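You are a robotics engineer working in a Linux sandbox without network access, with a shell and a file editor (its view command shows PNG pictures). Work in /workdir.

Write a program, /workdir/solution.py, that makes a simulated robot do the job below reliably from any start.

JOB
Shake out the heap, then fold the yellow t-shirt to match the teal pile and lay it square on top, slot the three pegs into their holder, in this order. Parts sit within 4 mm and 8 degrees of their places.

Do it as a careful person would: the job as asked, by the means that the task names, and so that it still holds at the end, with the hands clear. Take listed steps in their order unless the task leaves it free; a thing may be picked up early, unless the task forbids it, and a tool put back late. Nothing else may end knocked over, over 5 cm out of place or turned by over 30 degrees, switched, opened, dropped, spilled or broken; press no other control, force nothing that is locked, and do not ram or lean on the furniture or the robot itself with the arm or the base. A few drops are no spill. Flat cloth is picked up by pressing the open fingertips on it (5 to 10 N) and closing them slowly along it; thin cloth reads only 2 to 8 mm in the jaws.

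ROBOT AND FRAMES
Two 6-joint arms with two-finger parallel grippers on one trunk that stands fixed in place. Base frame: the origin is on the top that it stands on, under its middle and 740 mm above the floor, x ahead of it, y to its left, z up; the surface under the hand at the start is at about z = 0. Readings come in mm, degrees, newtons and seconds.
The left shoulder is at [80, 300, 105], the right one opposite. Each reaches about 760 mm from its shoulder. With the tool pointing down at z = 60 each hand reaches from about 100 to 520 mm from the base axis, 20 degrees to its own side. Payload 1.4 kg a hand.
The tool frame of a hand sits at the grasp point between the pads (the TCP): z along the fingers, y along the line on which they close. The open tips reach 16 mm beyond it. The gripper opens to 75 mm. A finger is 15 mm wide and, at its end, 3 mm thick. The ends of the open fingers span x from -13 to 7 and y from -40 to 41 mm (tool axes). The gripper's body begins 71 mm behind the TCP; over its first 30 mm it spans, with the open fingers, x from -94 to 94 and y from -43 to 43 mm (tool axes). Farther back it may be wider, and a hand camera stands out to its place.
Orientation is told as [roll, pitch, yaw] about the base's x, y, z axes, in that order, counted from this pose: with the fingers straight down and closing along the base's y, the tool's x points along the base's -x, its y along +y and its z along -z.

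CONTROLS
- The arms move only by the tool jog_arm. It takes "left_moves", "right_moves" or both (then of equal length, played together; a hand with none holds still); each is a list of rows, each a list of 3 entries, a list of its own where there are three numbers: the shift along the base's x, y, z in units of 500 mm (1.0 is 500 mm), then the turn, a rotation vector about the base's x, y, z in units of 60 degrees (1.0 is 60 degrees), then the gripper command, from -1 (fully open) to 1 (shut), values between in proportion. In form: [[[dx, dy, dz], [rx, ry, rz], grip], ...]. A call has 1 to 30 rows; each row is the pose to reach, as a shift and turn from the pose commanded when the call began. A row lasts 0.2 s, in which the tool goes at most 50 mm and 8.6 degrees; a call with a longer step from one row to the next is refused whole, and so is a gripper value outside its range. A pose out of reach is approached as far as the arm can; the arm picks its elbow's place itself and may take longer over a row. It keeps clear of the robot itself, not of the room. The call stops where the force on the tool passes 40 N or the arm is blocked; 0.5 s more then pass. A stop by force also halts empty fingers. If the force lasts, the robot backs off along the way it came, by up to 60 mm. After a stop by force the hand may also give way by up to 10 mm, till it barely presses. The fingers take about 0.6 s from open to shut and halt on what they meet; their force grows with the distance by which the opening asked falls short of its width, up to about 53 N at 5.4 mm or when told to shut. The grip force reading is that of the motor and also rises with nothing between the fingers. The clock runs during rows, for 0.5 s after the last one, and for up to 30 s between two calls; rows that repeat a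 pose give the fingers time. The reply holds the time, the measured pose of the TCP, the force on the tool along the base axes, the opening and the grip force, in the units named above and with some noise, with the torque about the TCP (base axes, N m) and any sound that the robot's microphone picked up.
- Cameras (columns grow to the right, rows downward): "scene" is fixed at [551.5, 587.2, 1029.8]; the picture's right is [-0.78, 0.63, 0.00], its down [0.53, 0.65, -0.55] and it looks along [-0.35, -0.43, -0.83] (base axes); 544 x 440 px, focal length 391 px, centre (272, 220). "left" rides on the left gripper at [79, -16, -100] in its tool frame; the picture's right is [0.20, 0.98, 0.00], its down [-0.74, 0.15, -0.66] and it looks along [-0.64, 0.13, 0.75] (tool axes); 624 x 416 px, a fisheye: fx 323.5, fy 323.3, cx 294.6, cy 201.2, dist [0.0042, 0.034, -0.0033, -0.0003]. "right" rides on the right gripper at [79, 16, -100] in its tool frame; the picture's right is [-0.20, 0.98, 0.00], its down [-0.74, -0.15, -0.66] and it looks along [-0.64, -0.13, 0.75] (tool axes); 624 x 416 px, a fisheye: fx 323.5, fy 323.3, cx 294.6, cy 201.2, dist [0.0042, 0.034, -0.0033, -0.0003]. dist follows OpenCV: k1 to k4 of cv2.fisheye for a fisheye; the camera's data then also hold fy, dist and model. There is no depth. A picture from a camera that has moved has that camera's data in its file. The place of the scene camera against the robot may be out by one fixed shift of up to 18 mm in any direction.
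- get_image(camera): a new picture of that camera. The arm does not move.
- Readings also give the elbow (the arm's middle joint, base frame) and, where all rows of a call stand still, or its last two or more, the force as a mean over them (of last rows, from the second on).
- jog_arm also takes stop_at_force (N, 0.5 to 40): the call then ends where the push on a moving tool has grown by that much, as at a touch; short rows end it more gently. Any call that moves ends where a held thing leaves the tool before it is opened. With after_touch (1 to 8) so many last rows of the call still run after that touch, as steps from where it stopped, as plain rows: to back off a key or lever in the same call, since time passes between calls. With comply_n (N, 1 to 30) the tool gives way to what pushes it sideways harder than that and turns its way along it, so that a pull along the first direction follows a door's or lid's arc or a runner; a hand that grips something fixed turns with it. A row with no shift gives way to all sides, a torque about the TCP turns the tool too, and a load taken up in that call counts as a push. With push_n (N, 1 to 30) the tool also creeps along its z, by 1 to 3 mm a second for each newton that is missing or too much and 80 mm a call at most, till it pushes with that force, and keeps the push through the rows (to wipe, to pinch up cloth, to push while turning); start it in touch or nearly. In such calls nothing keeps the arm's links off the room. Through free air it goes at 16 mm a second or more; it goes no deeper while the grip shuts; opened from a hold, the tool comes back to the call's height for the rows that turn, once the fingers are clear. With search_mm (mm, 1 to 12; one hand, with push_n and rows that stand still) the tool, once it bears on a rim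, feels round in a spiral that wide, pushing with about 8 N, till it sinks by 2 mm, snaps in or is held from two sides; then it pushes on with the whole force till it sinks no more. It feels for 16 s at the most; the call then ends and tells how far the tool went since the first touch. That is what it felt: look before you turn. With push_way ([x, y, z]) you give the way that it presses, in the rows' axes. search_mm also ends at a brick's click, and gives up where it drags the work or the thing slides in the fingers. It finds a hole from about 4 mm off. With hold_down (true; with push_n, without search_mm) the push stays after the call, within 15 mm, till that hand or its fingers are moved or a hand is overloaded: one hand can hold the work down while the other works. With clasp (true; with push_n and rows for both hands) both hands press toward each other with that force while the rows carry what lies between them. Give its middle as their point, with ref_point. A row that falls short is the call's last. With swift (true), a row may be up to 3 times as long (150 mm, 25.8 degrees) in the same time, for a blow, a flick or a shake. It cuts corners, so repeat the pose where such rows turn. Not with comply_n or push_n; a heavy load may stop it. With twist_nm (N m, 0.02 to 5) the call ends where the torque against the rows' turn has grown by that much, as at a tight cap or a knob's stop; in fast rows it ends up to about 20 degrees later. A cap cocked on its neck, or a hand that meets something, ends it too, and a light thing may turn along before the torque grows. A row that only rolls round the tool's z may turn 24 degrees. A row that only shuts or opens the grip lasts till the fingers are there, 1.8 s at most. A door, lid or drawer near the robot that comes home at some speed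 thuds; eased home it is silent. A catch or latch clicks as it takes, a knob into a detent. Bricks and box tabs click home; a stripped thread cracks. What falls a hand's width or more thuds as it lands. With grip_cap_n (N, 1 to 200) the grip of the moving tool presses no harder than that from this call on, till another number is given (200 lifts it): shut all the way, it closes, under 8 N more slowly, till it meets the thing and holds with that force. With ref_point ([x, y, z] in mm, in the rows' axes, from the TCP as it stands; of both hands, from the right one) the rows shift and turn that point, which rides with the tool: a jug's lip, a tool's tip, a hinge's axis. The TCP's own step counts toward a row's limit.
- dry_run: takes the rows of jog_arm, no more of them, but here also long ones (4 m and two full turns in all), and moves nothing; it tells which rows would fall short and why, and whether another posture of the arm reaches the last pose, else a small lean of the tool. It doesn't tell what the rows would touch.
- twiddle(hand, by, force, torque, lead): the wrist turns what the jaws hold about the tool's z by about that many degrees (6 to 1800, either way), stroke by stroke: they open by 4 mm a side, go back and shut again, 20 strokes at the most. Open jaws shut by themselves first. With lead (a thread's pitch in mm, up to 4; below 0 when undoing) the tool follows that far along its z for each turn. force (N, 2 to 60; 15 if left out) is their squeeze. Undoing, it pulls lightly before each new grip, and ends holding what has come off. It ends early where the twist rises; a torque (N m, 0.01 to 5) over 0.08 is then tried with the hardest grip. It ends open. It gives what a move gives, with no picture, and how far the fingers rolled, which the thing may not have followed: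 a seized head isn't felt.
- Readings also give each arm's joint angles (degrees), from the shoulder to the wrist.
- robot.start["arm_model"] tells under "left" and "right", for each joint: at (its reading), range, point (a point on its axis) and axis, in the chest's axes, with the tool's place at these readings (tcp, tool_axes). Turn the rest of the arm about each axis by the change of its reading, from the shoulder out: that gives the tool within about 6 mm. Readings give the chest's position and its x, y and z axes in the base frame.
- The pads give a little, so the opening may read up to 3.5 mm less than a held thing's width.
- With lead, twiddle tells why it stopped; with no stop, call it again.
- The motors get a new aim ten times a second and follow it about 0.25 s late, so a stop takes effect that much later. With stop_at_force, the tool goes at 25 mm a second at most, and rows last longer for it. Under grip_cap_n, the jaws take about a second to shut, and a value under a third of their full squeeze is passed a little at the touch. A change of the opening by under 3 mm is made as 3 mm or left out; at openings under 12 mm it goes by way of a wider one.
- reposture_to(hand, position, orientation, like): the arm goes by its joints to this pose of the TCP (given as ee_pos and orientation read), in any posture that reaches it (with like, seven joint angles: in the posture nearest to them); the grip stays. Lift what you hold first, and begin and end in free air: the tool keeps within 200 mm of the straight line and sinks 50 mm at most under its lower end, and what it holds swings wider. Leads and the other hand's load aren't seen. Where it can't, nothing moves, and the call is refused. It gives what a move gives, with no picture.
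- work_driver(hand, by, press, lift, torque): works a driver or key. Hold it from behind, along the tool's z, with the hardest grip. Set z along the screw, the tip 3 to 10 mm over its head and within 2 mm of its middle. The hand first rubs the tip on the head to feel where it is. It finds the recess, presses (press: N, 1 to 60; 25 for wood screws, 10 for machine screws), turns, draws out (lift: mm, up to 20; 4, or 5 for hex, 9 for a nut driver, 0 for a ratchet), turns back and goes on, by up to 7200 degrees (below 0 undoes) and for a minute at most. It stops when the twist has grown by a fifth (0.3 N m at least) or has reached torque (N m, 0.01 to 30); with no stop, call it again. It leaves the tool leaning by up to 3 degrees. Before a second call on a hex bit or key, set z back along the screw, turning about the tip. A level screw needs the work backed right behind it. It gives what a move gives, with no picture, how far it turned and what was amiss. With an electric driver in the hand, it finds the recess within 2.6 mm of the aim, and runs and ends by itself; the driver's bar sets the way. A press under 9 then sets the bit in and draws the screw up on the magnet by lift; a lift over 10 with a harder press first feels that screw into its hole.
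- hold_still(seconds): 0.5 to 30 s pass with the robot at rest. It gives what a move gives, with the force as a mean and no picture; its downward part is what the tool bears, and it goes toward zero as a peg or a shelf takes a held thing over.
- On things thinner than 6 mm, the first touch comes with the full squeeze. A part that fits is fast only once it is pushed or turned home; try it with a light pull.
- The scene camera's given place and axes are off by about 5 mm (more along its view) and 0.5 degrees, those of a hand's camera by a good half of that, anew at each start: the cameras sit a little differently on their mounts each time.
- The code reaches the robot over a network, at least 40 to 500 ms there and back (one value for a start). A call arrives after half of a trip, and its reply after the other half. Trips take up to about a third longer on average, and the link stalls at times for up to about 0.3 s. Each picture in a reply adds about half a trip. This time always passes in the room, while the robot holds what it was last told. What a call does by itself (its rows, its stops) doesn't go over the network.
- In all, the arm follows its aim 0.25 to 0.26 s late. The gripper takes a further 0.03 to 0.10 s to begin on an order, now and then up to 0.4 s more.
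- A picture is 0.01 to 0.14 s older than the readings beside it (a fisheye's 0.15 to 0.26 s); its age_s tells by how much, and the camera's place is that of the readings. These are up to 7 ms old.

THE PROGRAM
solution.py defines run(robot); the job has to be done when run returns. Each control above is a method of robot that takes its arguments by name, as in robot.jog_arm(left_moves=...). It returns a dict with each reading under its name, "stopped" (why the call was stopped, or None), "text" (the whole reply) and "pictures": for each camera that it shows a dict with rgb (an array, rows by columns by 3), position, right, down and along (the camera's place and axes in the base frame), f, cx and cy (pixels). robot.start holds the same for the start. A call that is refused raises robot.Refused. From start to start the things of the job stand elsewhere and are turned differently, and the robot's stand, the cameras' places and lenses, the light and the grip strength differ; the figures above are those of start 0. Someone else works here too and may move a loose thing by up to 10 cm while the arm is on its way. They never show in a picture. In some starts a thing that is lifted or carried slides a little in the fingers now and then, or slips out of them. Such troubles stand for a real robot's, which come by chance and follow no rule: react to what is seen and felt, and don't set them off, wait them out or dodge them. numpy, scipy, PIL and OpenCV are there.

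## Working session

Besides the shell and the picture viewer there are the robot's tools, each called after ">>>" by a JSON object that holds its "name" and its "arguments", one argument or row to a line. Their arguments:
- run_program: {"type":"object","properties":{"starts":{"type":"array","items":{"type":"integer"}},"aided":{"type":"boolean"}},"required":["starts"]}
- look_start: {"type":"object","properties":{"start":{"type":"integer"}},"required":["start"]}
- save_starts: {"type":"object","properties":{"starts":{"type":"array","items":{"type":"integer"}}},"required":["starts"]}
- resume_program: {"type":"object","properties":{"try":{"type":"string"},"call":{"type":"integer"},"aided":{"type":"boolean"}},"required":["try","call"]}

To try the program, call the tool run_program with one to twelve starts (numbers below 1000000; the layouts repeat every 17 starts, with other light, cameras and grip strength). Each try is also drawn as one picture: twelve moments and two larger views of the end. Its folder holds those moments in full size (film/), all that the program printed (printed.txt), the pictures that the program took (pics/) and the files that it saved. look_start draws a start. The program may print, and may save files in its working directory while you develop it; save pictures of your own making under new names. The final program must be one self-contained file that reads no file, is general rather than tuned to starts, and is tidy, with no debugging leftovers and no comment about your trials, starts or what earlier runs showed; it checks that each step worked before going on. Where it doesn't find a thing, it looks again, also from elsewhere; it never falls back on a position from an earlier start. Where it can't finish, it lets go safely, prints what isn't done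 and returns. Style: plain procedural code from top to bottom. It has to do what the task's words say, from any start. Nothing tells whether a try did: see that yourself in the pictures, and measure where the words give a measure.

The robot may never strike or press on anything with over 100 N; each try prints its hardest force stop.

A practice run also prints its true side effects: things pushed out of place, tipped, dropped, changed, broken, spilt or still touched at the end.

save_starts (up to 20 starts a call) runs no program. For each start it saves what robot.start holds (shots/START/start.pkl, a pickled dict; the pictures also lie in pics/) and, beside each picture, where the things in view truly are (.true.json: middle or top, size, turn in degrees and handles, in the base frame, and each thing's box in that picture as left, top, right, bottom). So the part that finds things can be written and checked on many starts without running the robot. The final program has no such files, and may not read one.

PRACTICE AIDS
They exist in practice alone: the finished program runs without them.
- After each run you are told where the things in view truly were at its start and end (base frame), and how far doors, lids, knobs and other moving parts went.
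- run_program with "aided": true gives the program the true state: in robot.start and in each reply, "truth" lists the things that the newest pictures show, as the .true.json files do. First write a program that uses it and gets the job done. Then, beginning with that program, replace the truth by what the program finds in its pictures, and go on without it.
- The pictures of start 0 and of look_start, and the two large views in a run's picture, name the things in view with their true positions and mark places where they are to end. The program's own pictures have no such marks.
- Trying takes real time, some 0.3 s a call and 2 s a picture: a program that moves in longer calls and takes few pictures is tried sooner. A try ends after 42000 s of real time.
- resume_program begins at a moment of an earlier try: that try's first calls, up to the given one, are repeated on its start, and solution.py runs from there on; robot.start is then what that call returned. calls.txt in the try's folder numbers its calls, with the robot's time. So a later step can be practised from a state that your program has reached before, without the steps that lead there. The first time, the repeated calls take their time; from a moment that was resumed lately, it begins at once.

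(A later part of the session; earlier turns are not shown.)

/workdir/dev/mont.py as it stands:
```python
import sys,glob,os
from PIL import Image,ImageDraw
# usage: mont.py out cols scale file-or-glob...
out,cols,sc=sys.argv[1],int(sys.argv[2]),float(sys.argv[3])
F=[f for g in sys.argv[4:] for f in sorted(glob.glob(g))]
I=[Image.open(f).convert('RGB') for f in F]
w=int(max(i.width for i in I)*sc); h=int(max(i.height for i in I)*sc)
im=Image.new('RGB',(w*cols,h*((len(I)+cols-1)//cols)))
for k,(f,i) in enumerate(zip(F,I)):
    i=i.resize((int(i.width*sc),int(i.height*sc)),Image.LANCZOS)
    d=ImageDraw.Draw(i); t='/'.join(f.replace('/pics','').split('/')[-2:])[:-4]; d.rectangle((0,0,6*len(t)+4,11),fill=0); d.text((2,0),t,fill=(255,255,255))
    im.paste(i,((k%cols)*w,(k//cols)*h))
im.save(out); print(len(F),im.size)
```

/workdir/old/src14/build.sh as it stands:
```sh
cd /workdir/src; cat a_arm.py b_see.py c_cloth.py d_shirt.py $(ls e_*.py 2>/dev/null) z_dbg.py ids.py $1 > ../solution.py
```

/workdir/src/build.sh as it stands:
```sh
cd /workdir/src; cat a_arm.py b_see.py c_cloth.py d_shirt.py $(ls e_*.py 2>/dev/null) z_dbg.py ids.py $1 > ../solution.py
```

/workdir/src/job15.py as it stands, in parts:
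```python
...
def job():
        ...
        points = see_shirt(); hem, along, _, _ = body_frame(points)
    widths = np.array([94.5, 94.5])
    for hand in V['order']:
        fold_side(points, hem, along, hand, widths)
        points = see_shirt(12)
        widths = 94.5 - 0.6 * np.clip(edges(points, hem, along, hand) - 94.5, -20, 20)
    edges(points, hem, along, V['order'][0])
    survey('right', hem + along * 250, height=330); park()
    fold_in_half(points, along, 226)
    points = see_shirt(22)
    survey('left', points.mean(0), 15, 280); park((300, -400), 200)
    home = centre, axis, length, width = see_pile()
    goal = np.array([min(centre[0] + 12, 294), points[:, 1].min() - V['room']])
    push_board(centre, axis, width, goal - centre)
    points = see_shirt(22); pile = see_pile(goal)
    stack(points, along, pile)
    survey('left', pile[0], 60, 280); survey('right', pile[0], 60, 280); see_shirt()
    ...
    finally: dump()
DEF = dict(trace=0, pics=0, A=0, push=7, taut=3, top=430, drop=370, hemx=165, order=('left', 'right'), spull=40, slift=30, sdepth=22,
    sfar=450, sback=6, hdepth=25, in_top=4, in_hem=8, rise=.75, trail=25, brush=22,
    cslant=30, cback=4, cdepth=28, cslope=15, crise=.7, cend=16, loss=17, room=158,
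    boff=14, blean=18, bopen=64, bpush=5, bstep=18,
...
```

```bash
cd /workdir; sed -i 's/DEF = dict(trace=0/DEF = dict(trace=1/' src/job15.py; sh src/build.sh job15.py; python3 src/fake.py 1;  awk '/#8[0-9] park/{on=1} on' /tmp/fk/log.txt | grep -v TRUTH | head -12 | cut -c1-260; echo; grep -n -A26 "fold_in_half" /tmp/fk/log.txt | grep -v TRUTH | head -44 | cut -c1-250
```

```text
END 1 217.6 cpu 6 bad [(175.7, 'right', [153.0, -317.0, 273.0], [-7.0, -50.0, 100.0, 88.0, 2.0, -14.0])] gap [(131.0, -41, 70, 44)]
#89 park.fly.go t 151.4 wall 5  ['']
    left [145.5 534.9 150. ] err [-0.  0.  0.] [0.0, -12.0, 70.0] F [-1.3, -0.5, 0.3] w 75.0
    right [ 145.5 -534.9  150. ] err [-0. -0.  0.] [-0.0, -12.0, -70.0] F [0.3, 0.3, -0.8] w 19.9
  pile [ 276. -494.] 6.1 235.0 206.0 shift [-0.  1.]
  fly [-40, -28, -28, -20, -20]
#91 push_board.fly.go t 153.3 wall 5  ['']
    right [ 290.3 -662.9   60. ] err [ 0.  0. -0.] [0.36, -0.72, -86.51] F [0.3, 0.3, -0.8] w 64.0
  board edge 9.050409066069836
#93 push_board.go t 155.0 wall 5  ['']
    right [ 288.2 -643.     3. ] err [-0.  0.  0.] [-0.0, 9.81, -84.5] F [0.3, 0.3, -0.8] w 64.0
#94 push_board.go t 160.1 wall 5  ['']
    right [ 297.3 -347.4    3. ] err [ 0. -0.  0.] [0.0, 18.0, -83.95] F [0.3, 0.3, -0.8] w 64.0

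300:    plan fold_in_half.take.pinch 0.18 l p[580 124   3] q[-12  50  61  43 -22   9] x[-0.8  0.3 -0.5] z[ 0.3 -0.4 -0.8] s0 ex0 r p[584 -58   3] q[19 52 60 36 18  0] x[-0.8 -0.3 -0.5] z[ 0.4  0.5 -0.8] s0 ex0
301-  fly [-40, -28, -28, -20, -20]
302:#75 fold_in_half.take.pinch t 126.2 wall 4  ['']
303-    left [567.4 130.2  68.3] err [-0.  0. -0.] [-17.16, -29.21, -21.88] F [-1.3, -0.5, 0.3] w 42.431075510405805
304-    right [569.3 -63.9  69. ] err [-0. -0.  0.] [17.76, -32.15, 19.06] F [0.3, 0.3, -0.8] w 42.43897809411162
305-  refine left [580. 124.] [-6.5  5. ]
306-  refine right [584. -58.] [-11.   -3.3]
307:    plan fold_in_half.take.pinch 0.17 l p[577 128   3] q[-12  50  61  43 -21   9] x[-0.8  0.3 -0.5] z[ 0.3 -0.4 -0.8] s0 ex0 r p[578 -58   3] q[19 51 60 38 19 -3] x[-0.8 -0.3 -0.5] z[ 0.4  0.5 -0.8] s0 ex0
308:#78 fold_in_half.take.pinch t 128.3 wall 4  ['']
309-    left [573.1 121.   15.9] err [ 0.  0. -0.] [-16.65, -28.34, -21.8] F [-1.3, -0.5, 0.3] w 42.431075510405805
310-    right [574.8 -51.6  16.7] err [-0. -0. -0.] [17.12, -31.9, 22.88] F [0.3, 0.3, -0.8] w 42.43897809411162
311:#79 fold_in_half.take.pinch t 131.0 wall 4  ['']
312-    left [562.9 103.3  10.6] err [0. 0. 0.] [-16.65, -28.34, -21.8] F [-1.3, -0.5, 0.3] w 3.9
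313-    right [563.9 -34.2  11.5] err [ 0. -0.  0.] [17.12, -31.9, 22.88] F [0.3, 0.3, -0.8] w 3.9
314-  fold left radius 213 start [563. 103.  11.] nominal [563. 103.] goal [138. 106.  16.]
315-  fold right radius 217 start [564. -34.  11.] nominal [564. -34.] goal [131. -37.  16.]
316:    plan fold_in_half.fold.carry 0.12 l p[553 103  57] q[-20  47  53  57  -9  10] x[-0.8  0.5 -0.4] z[ 0.3 -0.3 -0.9] s0 ex10 r p[553 -34  58] q[25 50 48 53 12 -3] x[-0.8 -0.4 -0.5] z[ 0.3  0.4 -0.9] s0 ex14
317:    plan fold_in_half.fold.carry 0.00 l p[522 104  99] q[-18  37  61  57 -17  16] x[-0.7  0.5 -0.5] z[ 0.3 -0.4 -0.9] s0 ex2 r p[523 -34 101] q[25 42 52 57 15 -9] x[-0.7 -0.5 -0.5] z[ 0.3  0.4 -0.8] s0 ex0
318:    plan fold_in_half.fold.carry 0.07 l p[475 104 132] q[-15  24  77  53 -32  28] x[-0.6  0.6 -0.6] z[ 0.2 -0.6 -0.8] s0 ex6 r p[475 -35 135] q[ 24  29  68  53  28 -20] x[-0.5 -0.6 -0.6] z[ 0.2  0.6 -0.8] s0 ex7
319:    plan fold_in_half.fold.carry 0.08 l p[416 104 154] q[-13  10  93  50 -46  43] x[-0.3  0.6 -0.8] z[ 0.1 -0.8 -0.6] s0 ex6 r p[414 -35 157] q[ 23  16  86  48  43 -34] x[-0.3 -0.6 -0.7] z[ 0.1  0.8 -0.6] s0 ex7
320:    plan fold_in_half.fold.carry 0.05 l p[350 105 162] q[-13  -3 109  50 -54  59] x[-0.1  0.5 -0.8] z[ 0.1 -0.8 -0.5] s0 ex4 r p[347 -36 165] q[ 24   4 101  46  52 -50] x[-0.  -0.5 -0.8] z[-0.   0.8 -0.5] s0 ex4
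321:    plan fold_in_half.fold.carry 0.04 l p[285 105 156] q[-17 -15 119  56 -53  76] x[ 0.2  0.5 -0.8] z[-0.  -0.8 -0.6] s0 ex4 r p[280 -36 159] q[ 30  -7 113  48  52 -65] x[ 0.2 -0.5 -0.8] z[-0.1  0.8 -0.6] s0 ex2
322:    plan fold_in_half.fold.carry 0.02 l p[225 106 135] q[-26 -21 124  64 -46  92] x[ 0.5  0.5 -0.7] z[-0.2 -0.7 -0.7] s0 ex3 r p[220 -37 138] q[ 41 -14 119  52  43 -76] x[ 0.5 -0.5 -0.7] z[-0.2  0.7 -0.7] s0 ex1
323:    plan fold_in_half.fold.carry 0.03 l p[178 106 103] q[-40 -17 123  71 -35  99] x[ 0.7  0.5 -0.6] z[-0.3 -0.5 -0.8] s0 ex3 r p[172 -37 105] q[ 55 -15 122  53  31 -80] x[ 0.7 -0.5 -0.5] z[-0.3  0.5 -0.8] s0 ex2
324:    plan fold_in_half.fold.carry 0.10 l p[148 106  62] q[-56  -9 123  70 -23  93] x[ 0.8  0.5 -0.4] z[-0.4 -0.2 -0.9] s0 ex8 r p[141 -37  63] q[ 71 -15 130  46  15 -74] x[ 0.8 -0.5 -0.3] z[-0.1  0.4 -0.9] s0 ex4
325:    plan fold_in_half.fold.carry 2.13 l p[138 106  16] q[-78   3 125  63  -1  75] x[0.9 0.5 0. ] z[-0.1  0.2 -1. ] s1 ex4 r p[131 -37  16] q[ 54  26 106  68  41 -45] x[-0.  -1.  -0.2] z[-0.7  0.2 -0.7] s1 ex63
326:#80 fold_in_half.fold.carry t 137.5 wall 4  ['']
327-    left [137.6 106.3  16. ] err [-0.  0.  0.] [-10.72, 2.05, -153.05] F [-1.3, -0.5, 0.3] w 3.9
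328-    right [130.7 -37.2  16. ] err [0. 0. 0.] [43.31, -11.43, 87.42] F [0.3, 0.3, -0.8] w 3.9
329:    plan fold_in_half.fold.let_go 0.11 l p[124 131  21] q[-82   6 123  70   0  70] x[0.9 0.5 0.1] z[-0.   0.3 -0.9] s0 ex5 r p[117 -61  25] q[ 52  28 107  76  44 -49] x[-0.1 -1.  -0.1] z[-0.8  0.1 -0.6] s0 ex6
330:    plan fold_in_half.fold.let_go 0.03 l p[119 138  77] q[-82  -8 121  78  -1  71] x[0.9 0.5 0. ] z[-0.   0.2 -1. ] s0 ex1 r p[112 -69  81] q[ 51  16 106  82  43 -47] x[-0.1 -1.  -0.2] z[-0.7  0.2 -0.7] s0 ex4
331:#83 fold_in_half.fold.let_go t 140.4 wall 4  ['']
332-    left [119.5 137.8  77.5] err [ 0. -0.  0.] [-10.96, 2.65, -152.98] F [-1.3, -0.5, 0.3] w 19.9
333-    right [112.5 -68.7  81.4] err [ 0. -0.  0.] [47.95, -9.94, 83.91] F [0.3, 0.3, -0.8] w 19.9
334-  fly [-40, -28, -28, -20, -20]
335-#84 see_shirt.park.fly t 144.3 wall 5  ['']
336-    left [-184.3  591.1  150. ] err [ 0. -0.  0.] [0.0, -12.0, 130.0] F [-1.3, -0.5, 0.3] w 19.9
337-    right [ 145.5 -534.9  150. ] err [-0. -0.  0.] [-0.0, -12.0, -70.0] F [0.3, 0.3, -0.8] w 19.9
340-  fly [-40, -28, -28, -20, -20]
341-#86 survey.look_down.fly t 148.0 wall 5  ['']
342-    left [236.7  49.2 154.3] err [-0.  0. -0.] [-5.91, 26.21, 35.01] F [-1.3, -0.5, 0.3] w 75.0
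343-#87 survey.look_down.go t 148.9 wall 5  ['']
344-    left [236.7  49.2 154.3] err [0. 0. 0.] [-5.91, 26.21, 35.01] F [-1.3, -0.5, 0.3] w 75.0
345-  fly [-40, -28, -28, -20, -20]
```

```bash
cd /workdir; sed -i 's/cback=4,/cback=18,/; s/loss=17,/loss=17, clen=222,/; s/fold_in_half(points, along, 226)/fold_in_half(points, along, V["clen"])/' src/job15.py; sh src/build.sh job15.py; python3 src/fake.py 2 12 1;  grep -n -A26 "fold_in_half" /tmp/fk/log.txt | grep -v TRUTH | sed -n '20,30p' | cut -c1-250; awk '/packet/{on=1} on' /tmp/fk/log.txt | grep -v TRUTH | cut -c1-250 | head -70
```

```text
END 2 245.4 cpu 7 bad [(204.1, 'right', [150.0, -296.0, 276.0], [1.0, -51.0, 99.0, 89.0, 0.0, 1.0])] gap [(59.9, 26, 94, 108), (160.8, -22, 89, 49)]
END 12 215.2 cpu 6 bad [(176.7, 'right', [146.0, -306.0, 281.0], [-2.0, -50.0, 97.0, 90.0, -0.0, -4.0])] gap [(137.8, 17, 102, 36)]
END 1 216.6 cpu 6 bad [(174.7, 'right', [153.0, -317.0, 273.0], [-7.0, -50.0, 100.0, 88.0, 2.0, -14.0])] gap [(131.0, 18, 99, 27)]
319:    plan fold_in_half.fold.carry 0.07 l p[414 104 142] q[-13   9  98  46 -46  43] x[-0.3  0.6 -0.8] z[ 0.1 -0.8 -0.6] s0 ex5 r p[412 -35 145] q[ 23  14  91  42  41 -33] x[-0.3 -0.6 -0.8] z[ 0.1  0.8 -0.6] s0 ex7
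320:    plan fold_in_half.fold.carry 0.04 l p[354 105 149] q[-12  -3 112  46 -54  59] x[-0.   0.5 -0.8] z[ 0.1 -0.8 -0.5] s0 ex3 r p[351 -35 152] q[ 24   3 105  40  51 -49] x[-0.  -0.5 -0.8] z[-0.   0.8 -0.5] s0 ex4
321:    plan fold_in_half.fold.carry 0.04 l p[294 105 143] q[-16 -14 121  51 -53  75] x[ 0.2  0.5 -0.8] z[-0.  -0.8 -0.6] s0 ex4 r p[289 -36 146] q[ 29  -8 116  41  51 -63] x[ 0.2 -0.5 -0.8] z[-0.1  0.8 -0.5] s0 ex2
322:    plan fold_in_half.fold.carry 0.02 l p[240 106 125] q[-25 -20 125  59 -45  90] x[ 0.5  0.6 -0.7] z[-0.1 -0.7 -0.7] s0 ex4 r p[234 -36 127] q[ 39 -14 122  46  43 -76] x[ 0.5 -0.5 -0.7] z[-0.2  0.7 -0.7] s0 ex1
323:    plan fold_in_half.fold.carry 0.02 l p[197 106  95] q[-38 -15 123  68 -34 101] x[ 0.7  0.5 -0.5] z[-0.3 -0.5 -0.8] s0 ex2 r p[190 -36  97] q[ 51 -15 125  49  32 -82] x[ 0.7 -0.5 -0.5] z[-0.2  0.6 -0.8] s0 ex2
324:    plan fold_in_half.fold.carry 0.08 l p[169 106  58] q[-54  -8 123  68 -21  95] x[ 0.8  0.5 -0.4] z[-0.3 -0.2 -0.9] s0 ex6 r p[162 -37  59] q[ 66 -14 131  44  16 -78] x[ 0.8 -0.5 -0.3] z[-0.1  0.4 -0.9] s0 ex4
325:    plan fold_in_half.fold.carry 1.08 l p[160 106  16] q[-60   0 126  62 -16  90] x[ 0.8  0.5 -0.3] z[-0.3 -0.  -1. ] s2 ex16 r p[152 -37  16] q[  49    3  130   48   46 -100] x[ 0.6 -0.3 -0.7] z[-0.6  0.5 -0.7] s0 ex46
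326:#80 fold_in_half.fold.carry t 136.5 wall 4  ['']
327-    left [159.6 106.4  16. ] err [0. 0. 0.] [-8.49, -15.57, -147.92] F [-1.3, -0.5, 0.3] w 3.9
328-    right [152.  -36.7  16. ] err [ 0. -0.  0.] [-9.22, -45.59, 152.59] F [0.3, 0.3, -0.8] w 3.9
329:    plan fold_in_half.fold.let_go 0.13 l p[146 131  21] q[-60   3 124  71 -16  93] x[ 0.8  0.5 -0.3] z[-0.4  0.1 -0.9] s0 ex0 r p[138 -61  21] q[  49    7  125   62   44 -106] x[ 0.6 -0.4 -0.7] z[-0.6  0.3 -0.7] s0 ex3
  packet [222.  32.] -0.0 232.0 200.0
  fly [-40, -28, -28, -20, -20]
#100 stack.fly.go t 167.4 wall 5  ['']
    left [ 357.6 -125.6  105. ] err [ 0.  0. -0.] [-20.0, -6.33, 9.7] F [-1.3, -0.5, 0.3] w 75.0
    right [ 379.  -326.3  105. ] err [-0.  0.  0.] [10.0, 0.0, 6.07] F [0.3, 0.3, -0.8] w 75.0
    plan stack.take.pinch 0.00 l p[310 130   3] q[-21  13 118  43 -17 -22] x[-1.  0. -0.] z[-0.  -0.3 -1. ] s0 ex0 r p[312 -63   3] q[ 32  18 111  42  15  33] x[-1.  0.  0.] z[ 0.   0.3 -1. ] s0 ex0
  fly [-40, -28, -28, -20, 2739]
#103 stack.take.pinch t 169.9 wall 5  ['']
    left [310.4 132.   61.5] err [-0. -0.  0.] [-18.0, 0.0, -0.0] F [-1.3, -0.5, 0.3] w 42.05848896952616
    right [311.9 -65.   61.5] err [0. 0. 0.] [18.0, 0.0, -0.0] F [0.3, 0.3, -0.8] w 42.05848896952616
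  refine left [310. 130.] [-3. -2.]
  refine right [312. -63.] [-5.  4.]
    plan stack.take.pinch 0.00 l p[308 128   3] q[-22  12 118  43 -17 -23] x[-1.  0. -0.] z[-0.  -0.3 -1. ] s0 ex0 r p[308 -59   3] q[ 33  18 111  41  15  34] x[-1.  0.  0.] z[ 0.   0.3 -1. ] s0 ex0
#106 stack.take.pinch t 172.0 wall 5  ['']
    left [308.1 121.3   9.5] err [ 0. -0.  0.] [-18.0, 0.0, -0.0] F [-1.3, -0.5, 0.3] w 42.05848896952616
    right [308.  -52.2   9.5] err [0. 0. 0.] [18.0, 0.0, -0.0] F [0.3, 0.3, -0.8] w 42.05848896952616
#107 stack.take.pinch t 174.7 wall 5  ['']
    left [308.1 101.3   3. ] err [ 0.  0. -0.] [-18.0, 0.0, 0.0] F [-1.3, -0.5, 0.3] w 3.9
    right [308.  -32.2   3. ] err [-0.  0. -0.] [18.0, 0.0, 0.0] F [0.3, 0.3, -0.8] w 3.9
  stack end [ 362. -224.] yaw 7 hang 205 error [-3.  1.]
    plan stack.carry.planned 0.00 l p[304 106  50] q[-29   4 115  48 -10 -30] x[-1.  -0.  -0.1] z[ 0.1 -0.3 -1. ] s0 ex0 r p[306 -37  50] q[ 39  13 105  48   8  38] x[-1.  -0.  -0.1] z[ 0.1  0.3 -1. ] s0 ex0
    plan stack.carry.planned 0.00 l p[298 106  87] q[-32  -5 116  48  -6 -31] x[-1.  -0.  -0.3] z[ 0.3 -0.3 -0.9] s0 ex1 r p[300 -37  87] q[ 43   4 107  47   2  40] x[-1.  -0.  -0.3] z[ 0.3  0.3 -0.9] s0 ex0
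    plan stack.carry.planned 0.00 l p[292 106 123] q[-36 -15 118  48   1 -33] x[-0.9 -0.  -0.4] z[ 0.4 -0.3 -0.9] s0 ex0 r p[294 -37 123] q[ 47  -4 109  46  -5  41] x[-0.9 -0.  -0.4] z[ 0.4  0.3 -0.9] s0 ex0
    plan stack.carry.planned 0.00 l p[290 106 169] q[-39 -20 113  51   5 -33] x[-0.9 -0.  -0.5] z[ 0.5 -0.3 -0.8] s0 ex0 r p[291 -37 169] q[ 50  -9 105  50 -10  41] x[-0.9 -0.  -0.5] z[ 0.5  0.3 -0.8] s0 ex0
    plan stack.carry.planned 0.00 l p[287 106 215] q[-42 -23 107  54   9 -33] x[-0.8 -0.  -0.6] z[ 0.6 -0.3 -0.7] s0 ex0 r p[289 -37 215] q[ 53 -12 100  53 -15  40] x[-0.8 -0.  -0.6] z[ 0.6  0.3 -0.7] s0 ex0
    plan stack.carry.planned 0.01 l p[287 106 273] q[-42 -22  96  61   9 -31] x[-0.7 -0.  -0.7] z[ 0.6 -0.4 -0.7] s0 ex2 r p[289 -37 273] q[ 53 -12  88  59 -16  38] x[-0.7  0.  -0.7] z[ 0.6  0.4 -0.7] s0 ex2
    plan stack.carry.planned 0.01 l p[283  39 273] q[-54 -12  88  61  16 -41] x[-0.8 -0.  -0.7] z[ 0.6 -0.4 -0.7] s0 ex0 r p[ 289 -104  273] q[ 43 -19  92  64 -10  31] x[-0.8 -0.  -0.7] z[ 0.6  0.3 -0.7] s0 ex1
    plan stack.carry.planned 0.02 l p[280 -28 273] q[-63  -1  79  60  24 -49] x[-0.7 -0.1 -0.7] z[ 0.6 -0.4 -0.7] s0 ex1 r p[ 289 -171  273] q[ 29 -25  94  68  -3  20] x[-0.8 -0.  -0.7] z[ 0.6  0.3 -0.7] s0 ex1
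    plan stack.carry.planned 0.05 l p[276 -95 273] q[-69  11  66  61  28 -54] x[-0.7 -0.1 -0.7] z[ 0.7 -0.4 -0.7] s0 ex3 r p[ 289 -237  273] q[ 12 -28  94  72   3   6] x[-0.8 -0.1 -0.7] z[ 0.6  0.2 -0.8] s0 ex1
    plan stack.carry.planned 0.11 l p[ 272 -162  273] q[-73  23  53  59  31 -57] x[-0.7 -0.1 -0.7] z[ 0.7 -0.4 -0.6] s0 ex4 r p[ 289 -304  273] q[ -8 -26  91  77  11 -10] x[-0.8 -0.1 -0.6] z[ 0.6  0.1 -0.8] s0 ex2
    plan stack.carry.planned 0.08 l p[ 211 -168  268] q[-81  25  49  68  34 -64] x[-0.7 -0.1 -0.7] z[ 0.6 -0.4 -0.6] s0 ex1 r p[ 227 -311  268] q[-21 -38  97  83  20 -21] x[-0.7 -0.1 -0.7] z[ 0.7  0.1 -0.7] s0 ex1
    plan stack.carry.planned 1.89 l p[ 150 -175  263] q[-85  22  51  69  26 -71] x[-0.8 -0.1 -0.5] z[ 0.5 -0.5 -0.7] s0 ex9 r p[ 166 -317  263] q[ -7 -50 100  88   2 -14] x[-0.7 -0.2 -0.7] z[ 0.7 -0.1 -0.7] s50 ex4
#108 stack.carry.go t 180.0 wall 5  ['']
    left [ 149.5 -174.7  263.2] err [-0. -0. -0.] [-31.94, -31.89, 3.97] F [-1.3, -0.5, 0.3] w 3.9
    right [ 166.2 -317.2  263.2] err [ 0. -0.  0.] [-11.18, -41.42, 12.36] F [0.3, 0.3, -0.8] w 3.9
    plan stack.carry.planned 0.03 l p[ 168 -173  249] q[-84  25  49  72  30 -73] x[-0.8 -0.1 -0.6] z[ 0.5 -0.4 -0.7] s0 ex1 r p[ 185 -315  249] q[ -6 -50 105  83   2 -15] x[-0.7 -0.2 -0.7] z[ 0.7 -0.  -0.7] s0 ex4
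    plan stack.carry.planned 0.08 l p[ 186 -171  235] q[-83  28  49  73  33 -74] x[-0.8 -0.1 -0.6] z[ 0.6 -0.4 -0.7] s0 ex1 r p[ 203 -313  235] q[-17 -44 105  83  13 -21] x[-0.8 -0.1 -0.6] z[ 0.6  0.1 -0.8] s0 ex2
    plan stack.carry.planned 0.02 l p[ 217 -168  207] q[-77  31  48  73  26 -71] x[-0.9 -0.1 -0.5] z[ 0.5 -0.3 -0.8] s0 ex1 r p[ 234 -310  207] q[-24 -31 107  83  26 -29] x[-0.9 -0.1 -0.5] z[ 0.5  0.3 -0.8] s0 ex1
    plan stack.carry.planned 0.00 l p[ 247 -164  179] q[-71  34  48  72  19 -70] x[-0.9 -0.1 -0.4] z[ 0.4 -0.3 -0.9] s0 ex1 r p[ 264 -307  179] q[-20 -22 108  78  25 -26] x[-0.9 -0.1 -0.4] z[ 0.4  0.3 -0.9] s0 ex0
    plan stack.carry.planned 0.00 l p[ 278 -161  147] q[-65  37  48  71  13 -67] x[-0.9 -0.1 -0.3] z[ 0.4 -0.3 -0.9] s0 ex1 r p[ 295 -304  147] q[-14 -13 108  72  21 -21] x[-0.9 -0.1 -0.3] z[ 0.3  0.3 -0.9] s0 ex0
    plan stack.carry.planned 0.00 l p[ 309 -158  116] q[-60  42  48  68   6 -64] x[-1.  -0.1 -0.3] z[ 0.3 -0.3 -0.9] s0 ex2 r p[ 325 -300  116] q[-10  -2 106  68  18 -17] x[-1.  -0.1 -0.2] z[ 0.2  0.3 -0.9] s0 ex0
    plan stack.carry.planned 0.01 l p[ 343 -154   79] q[-53  47  49  64  -3 -61] x[-1.  -0.1 -0.1] z[ 0.2 -0.3 -0.9] s0 ex4 r p[ 360 -297   79] q[ -7  11 100  66  15 -14] x[-1.  -0.1 -0.1] z[ 0.1  0.3 -1. ] s0 ex2
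    plan stack.carry.planned 0.01 l p[ 354 -153   70] q[-51  49  48  63  -8 -61] x[-1.  -0.2 -0.1] z[ 0.1 -0.4 -0.9] s0 ex4 r p[ 370 -296   70] q[ -6  20  91  72  15 -13] x[-1.  -0.1 -0. ] z[-0.   0.3 -1. ] s0 ex1
#112 stack.carry.go t 184.1 wall 5  ['']
    left [ 353.6 -153.    70. ] err [ 0.  0. -0.] [-21.46, -3.14, 9.59] F [-1.3, -0.5, 0.3] w 3.9
    right [ 370.3 -295.5   70. ] err [-0.  0. -0.] [15.46, -0.52, 6.45] F [0.3, 0.3, -0.8] w 3.9
    plan stack.let_go.planned 0.00 l p[ 350 -123   77] q[-49  42  58  61  -9 -59] x[-1.  -0.2 -0. ] z[ 0.1 -0.3 -0.9] s0 ex1 r p[ 374 -325   76] q[-11  22  87  75  15 -18] x[-1.  -0.1 -0. ] z[-0.   0.3 -1. ] s0 ex0
    plan stack.let_go.planned 0.02 l p[ 349 -114  133] q[-48  40  49  70  -9 -59] x[-1.  -0.2 -0.1] z[ 0.1 -0.4 -0.9] s0 ex1 r p[ 374 -334  132] q[-13  18  79  83  15 -18] x[-1.  -0.1 -0.1] z[ 0.1  0.3 -1. ] s0 ex4
#115 stack.let_go.go t 187.0 wall 6  ['']
    left [ 349.5 -114.2  132.9] err [ 0.  0. -0.] [-22.31, -3.6, 9.99] F [-1.3, -0.5, 0.3] w 19.9
    right [ 374.5 -334.3  132.1] err [ 0.  0. -0.] [14.45, -4.73, 5.17] F [0.3, 0.3, -0.8] w 19.9
  fly [-40, -28, -28, -20, -20]
#116 survey.look_down.fly t 188.5 wall 6  ['']
    left [ 272. -179.  201.] err [-0.  0.  0.] [-22.98, 31.9, 38.54] F [-1.3, -0.5, 0.3] w 75.0
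#117 survey.look_down.go t 189.4 wall 6  ['']
    left [ 272. -179.  201.] err [0. 0. 0.] [-22.98, 31.9, 38.54] F [-1.3, -0.5, 0.3] w 75.0
  fly [-40, -28, -28, -20, -20]
#119 survey.look_down.fly t 192.1 wall 6  ['']
    right [ 260.9 -251.   199.9] err [-0. -0. -0.] [5.8, 26.25, -125.48] F [0.3, 0.3, -0.8] w 75.0
#120 survey.look_down.go t 193.0 wall 6  ['']
    right [ 260.9 -251.   199.9] err [0. 0. 0.] [5.8, 26.25, -125.48] F [0.3, 0.3, -0.8] w 75.0
  fly [-40, -28, -28, -20, -20]
#122 see_shirt.park.fly t 197.5 wall 6  ['']
    left [-184.3  591.1  150. ] err [ 0. -0.  0.] [0.0, -12.0, 130.0] F [-1.3, -0.5, 0.3] w 75.0
    right [ 145.5 -534.9  150. ] err [-0. -0.  0.] [-0.0, -12.0, -70.0] F [0.3, 0.3, -0.8] w 75.0
  fly [-40, -28, -28, -20, -20]
#124 push_board.fly.go t 200.6 wall 6  ['']
    right [282.3 -67.2 100. ] err [-0.  0.  0.] [-0.48, 9.78, 97.39] F [0.3, 0.3, -0.8] w 64.0
  board edge 9.964552351166848
#126 push_board.go t 202.5 wall 6  ['']
```

```bash
cd /workdir; cat src/job11.py; ls runs/009_start1 runs/010_start1 runs/007_start1 runs/008_start2 | head -120; ls old old/*
```

```text
def survey(hand, p, z=0, height=360):
    look_down(hand, at(p, z), height)
def job():
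    C = np.array(truth('yellow')[0]['corners'])[:, :2]
    a, b = max(((p, q) for p in C for q in C if p[1] > q[1]), key=lambda x: np.linalg.norm(x[0] - x[1]))
    see_shirt(); home = see_pile()
    survey('left', (a + b) / 2)
    u = unit(a - b)
    take({'left': spot(a, -u, lambda n: tip_of(n, u)), 'right': spot(b, u, lambda n: tip_of(n, -u))}, depth=V['hdepth'], thick=6, above=160)
    shake_and_lay(V['y'])
    survey('left', np.array([470., V['y']]), height=250)
    drop_collar(see_shirt(), V['y'])
    survey('left', np.array([490., V['y']]), height=250)
    points = see_shirt(); hem, along, length = centre_line(points)
    for hand in V['order']:
        fold_side(points, hem, along, hand, 189)
        points = see_shirt(12)
    survey('right', hem + along * 300, height=300); park()
    fold_in_half(points, along)
    points = see_shirt(20)
    survey('left', points.mean(0), 15, 300); park((300, -400), 200)
    centre, axis, length, width = see_pile()
    goal = np.array([min(centre[0] + 8, 300), points[:, 1].min() - 135])
    push_board(centre, axis, width, goal - centre)
    points = see_shirt(20); pile = see_pile(goal)
    stack(points, pile)
    survey('left', pile[0], 60, 280); see_shirt()
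    push_board(pile[0], pile[1], pile[3], home[0] - pile[0], 90)
    survey('right', home[0], 60, 280); park((300, -450), 200); look('scene')
def run(robot):
    begin(robot); V.update(VAR[which(robot)]); log(V)
    try: job()
    except Setback as e: log('STOPPED', e); print('STOPPED', e); look('scene')
    finally: dump()
DEF = dict(hdepth=22, y=15, top=365, far=505, order=('left', 'right'), sleeve=.1, depth=18, in_top=8, in_hem=2, rise=1., half='H', short=0, hrise=.7, back=28, cdepth=26, inset=12, drag=15)
RL = ('right', 'left')
VAR = {i: dict(DEF, **v) for i, v in {
 1: dict(),
 4: dict(top=345, order=RL, half='C', hrise=.5),
 8: dict(top=385, sleeve=-.3, hrise=.9, hdepth=26),
 13: dict(half='C', hrise=.8, rise=.8, depth=14),
 15: dict(top=345, far=480, rise=.8, order=RL, drag=30),
 16: dict(top=385, half='C', sleeve=-.3, hrise=.35, hdepth=26),
 18: dict(far=530, depth=14, cdepth=32, in_top=14),
 21: dict(far=480, half='C', hrise=1., cdepth=32, in_top=14, order=RL),
 25: dict(top=330, rise=.65, hrise=.5, back=35, hdepth=18),
 30: dict(top=400, half='C', hrise=.6, sleeve=-.6, drag=30),
 32: dict(sleeve=-.6, order=RL, cdepth=20, in_hem=6),
 33: dict(top=355, half='C', hrise=.6, cdepth=20, rise=.65, hdepth=18),
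}.items()}
runs/007_start1:
calls.txt
film
film.png
pics
printed.txt
solution.py

runs/008_start2:
calls.txt
film
film.png
pics
printed.txt
solution.py

runs/009_start1:
calls.txt
film
film.png
pics
printed.txt
solution.py

runs/010_start1:
calls.txt
film
film.png
log.txt
pics
printed.txt
solution.py
v004_after_right.jpg
old:
src14

old/src14:
a_arm.py
b_see.py
build.sh
c_cloth.py
d_shirt.py
fake.py
fk.py
ids.py
job11.py
job13.py
job14.py
z_dbg.py
```

```bash
cd /workdir; ls runs/007_start1/pics runs/008_start2/pics runs/009_start*/pics runs/010_start*/pics | head -80; cat runs/007_start1/calls.txt | head -30; python3 dev/mont.py /tmp/m.png 3 0.8 'runs/007_start1/pics/*right.png' 'runs/008_start2/pics/*right.png'
```

```text
runs/007_start1/pics:
002_scene.json
002_scene.png

runs/008_start2/pics:
002_scene.json
002_scene.png

runs/009_start1/pics:
000_left.json
000_left.png
000_right.json
000_right.png
000_scene.json
000_scene.png
001_scene.json
001_scene.png

runs/009_start2/pics:
000_left.json
000_left.png
000_right.json
000_right.png
000_scene.json
000_scene.png
001_scene.json
001_scene.png

runs/010_start1/pics:
000_left.json
000_left.png
000_right.json
000_right.png
000_scene.json
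000_scene.png
001_scene.json
001_scene.png
004_scene.json
004_scene.png
006_scene.json
006_scene.png
007_right.json
007_right.png

runs/010_start2/pics:
000_left.json
000_left.png
000_right.json
000_right.png
000_scene.json
000_scene.png
001_scene.json
001_scene.png
004_scene.json
004_scene.png
006_scene.json
006_scene.png
007_right.json
007_right.png
1 2.6 s jog_arm
2 3.0 s get_imageTraceback (most recent call last):
  File "/workdir/dev/mont.py", line 7, in <module>
    w=int(max(i.width for i in I)*sc); h=int(max(i.height for i in I)*sc)
          ~~~^^^^^^^^^^^^^^^^^^^^
ValueError: max() iterable argument is empty
```

```bash
cd /workdir; for d in runs/002_start3 runs/003_start3 runs/003_start11; do ls $d/pics | grep png | tr '\n' ' '; echo; done; grep -il peg runs/*/solution.py | head; python3 dev/mont.py /tmp/m.png 2 1 'shots/[0-3]/pics/000_right.png'
```

```text
000_left.png 000_right.png 000_scene.png 003_scene.png 004_left.png 008_scene.png 009_left.png 011_scene.png 012_left.png 014_scene.png 015_right.png 016_scene.png 022_scene.png 
000_left.png 000_right.png 000_scene.png 002_scene.png 003_left.png 004_right.png 010_scene.png 011_left.png 012_right.png 014_scene.png 016_scene.png 018_scene.png 020_scene.png 022_scene.png 025_scene.png 026_left.png 027_right.png 
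000_left.png 000_right.png 000_scene.png 002_scene.png 003_left.png 008_scene.png 009_right.png 011_scene.png 012_right.png 017_scene.png 018_left.png 019_right.png 
runs/003_start11/solution.py
runs/003_start3/solution.py
runs/003_start4/solution.py
runs/003_start6/solution.py
runs/003_start9/solution.py
4 (1248, 832)
```

View /tmp/m.png

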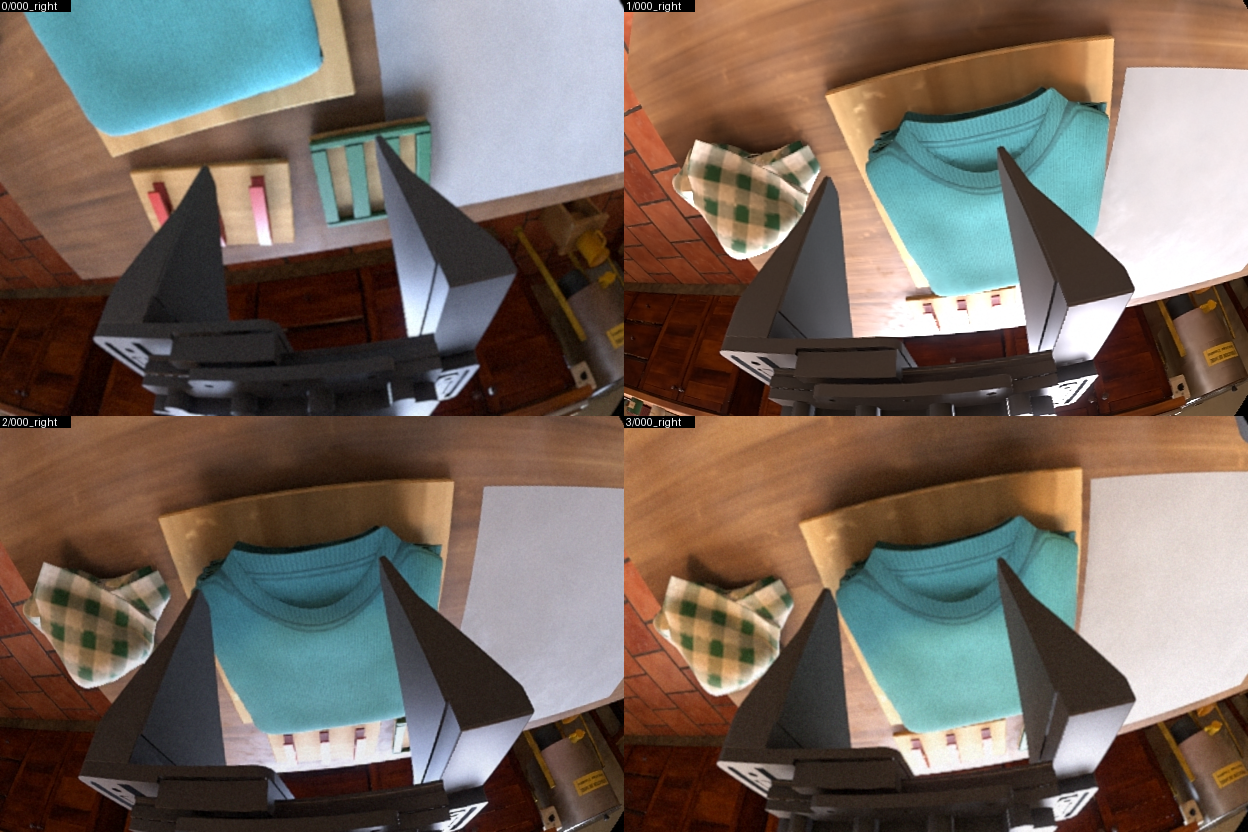

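```bash
cd /workdir; grep -n -i -B2 -A25 peg runs/003_start3/solution.py | head -70; python3 dev/mont.py /tmp/m.png 2 1 'runs/003_start[3469]/pics/02*_right.png'
```

```text
154-    go('away',left=[((350,300,150),0),((300,400,250),-40)])
155-    look('scene','left','right')
156:def pegs(robot):
157:    ho=truth('holder')[0]; P=truth('red peg'); te=truth('teal')[0]
158-    for p,yaw in (((330,-450,200),0),((420,-450,150),0),((450,-420,110),0),((250,-480,150),0),((300,-420,150),-60),((300,-560,150),40)):
159-        go('view',right=(p,yaw),grip=75); look('right')
160-    c=np.array(P[0]['centre']); yaw=P[0]['yaw']-90
161-    go('over',right=(c+(0,0,60),yaw),grip=36); look('right')
162-    go('down',right=(c+(0,0,12),yaw)); look('right')
163-    jaws('close',['right'],0); look('right')
164-    go('up',right=(c+(0,0,60),yaw)); look('right')
165-    c=np.array(ho['centre']); yaw=ho['yaw']-90
166-    go('over',right=(c+(0,0,70),yaw)); look('right')
167-    go('over',right=(c+(0,0,40),yaw)); look('right')
168-    go('down',right=(c+(0,0,10),yaw),stop_at_force=8); look('right')
169-    jaws('open',['right'],24); look('right')
170-    go('up',right=(c+(0,0,80),yaw)); look('right','scene')
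171-    for p in ((300,-250),(450,-200),(200,-100),(400,0)):
172-        go('over',right=((*p,60),0),grip=40)
173-        go('near',right=((*p,30),0))
174-        go('touch',right=((*p,0),0),stop_at_force=6); look('right','scene')
175-        jaws('press',['right'],40,40,40,40,40,push_n=6)
176-        go('up',right=((*p,60),0))
177-def run(robot):
178-    init(robot); i=which(robot)
179-    if i in(3,4): sleeves(robot)
180-    if i==6: one(robot,'neck')
181-    if i==11: one(robot,'sleeve')
182:    if i==9: pegs(robot)
6 (1248, 1248)
```

View /tmp/m.png

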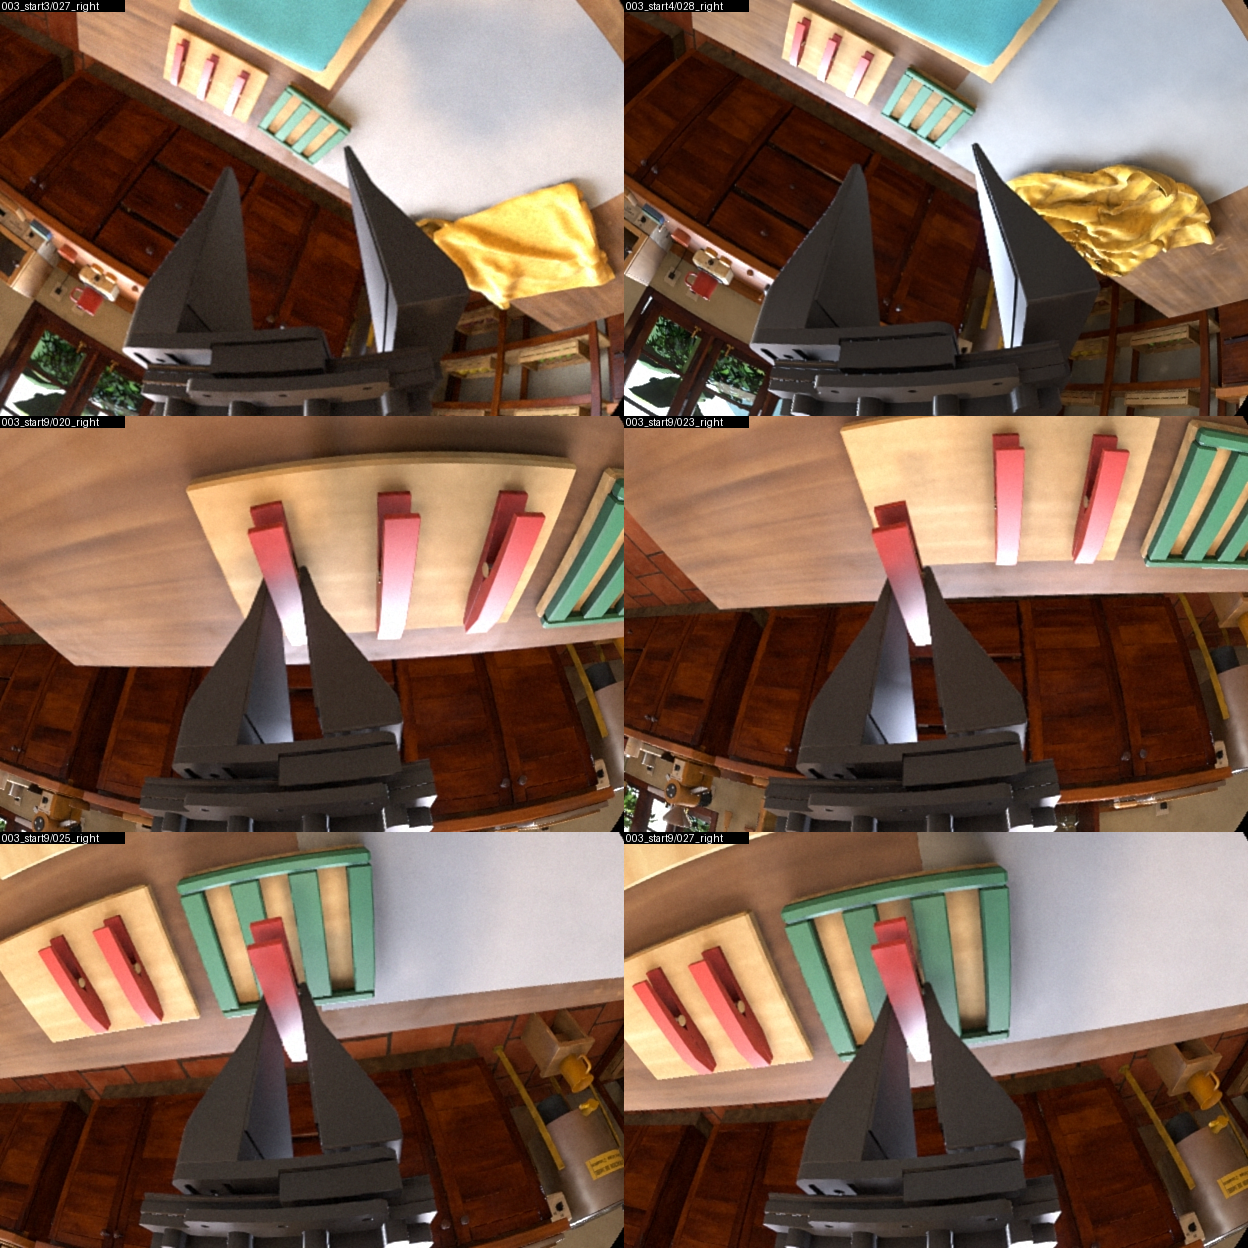

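```bash
cd /workdir; ls runs/003_start9/pics | grep png | tr '\n' ' '; cat runs/003_start9/calls.txt | head -40 | tr '\n' ';'; python3 - <<'E'
from PIL import Image
a=Image.open('start0/pics/000_right.png').crop((110,90,470,270)).resize((1260,630),Image.LANCZOS)
b=Image.open('runs/003_start9/pics/025_right.png').crop((0,0,400,240)).resize((1260,756),Image.LANCZOS)
im=Image.new('RGB',(1260,1386)); im.paste(a,(0,0)); im.paste(b,(0,630)); im.save('/tmp/m.png')
E
```

```text
000_left.png 000_right.png 000_scene.png 002_right.png 004_right.png 006_right.png 009_right.png 011_right.png 014_right.png 016_right.png 018_right.png 020_right.png 023_right.png 025_right.png 027_right.png 030_right.png 032_right.png 034_right.png 035_scene.png 039_right.png 040_scene.png 047_right.png 048_scene.png 055_right.png 056_scene.png 063_right.png 064_scene.png 1 1.6 s jog_arm;2 1.8 s get_image;3 3.1 s jog_arm;4 3.3 s get_image;5 4.5 s jog_arm;6 4.6 s get_image;7 6.4 s jog_arm;8 6.6 s get_image;9 8.9 s jog_arm;10 9.1 s get_image;11 12.4 s jog_arm;12 12.6 s get_image;13 14.5 s jog_arm;14 14.7 s get_image;15 15.8 s jog_arm;16 16.0 s get_image;17 17.3 s jog_arm;18 17.5 s get_image;19 18.4 s jog_arm;20 18.6 s get_image;21 20.3 s jog_arm;22 20.5 s get_image;23 21.8 s jog_arm;24 21.9 s get_image;25 23.3 s jog_arm;26 23.4 s get_image;27 24.4 s jog_arm;28 24.6 s get_image;29 25.5 s jog_arm;30 25.7 s get_image;31 25.9 s get_image;32 27.9 s jog_arm;33 28.8 s jog_arm;34 30.5 s jog_arm;35 30.6 s get_image;36 30.9 s get_image;37 32.6 s jog_arm;38 33.5 s jog_arm;39 34.9 s jog_arm;40 35.8 s jog_arm;
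```

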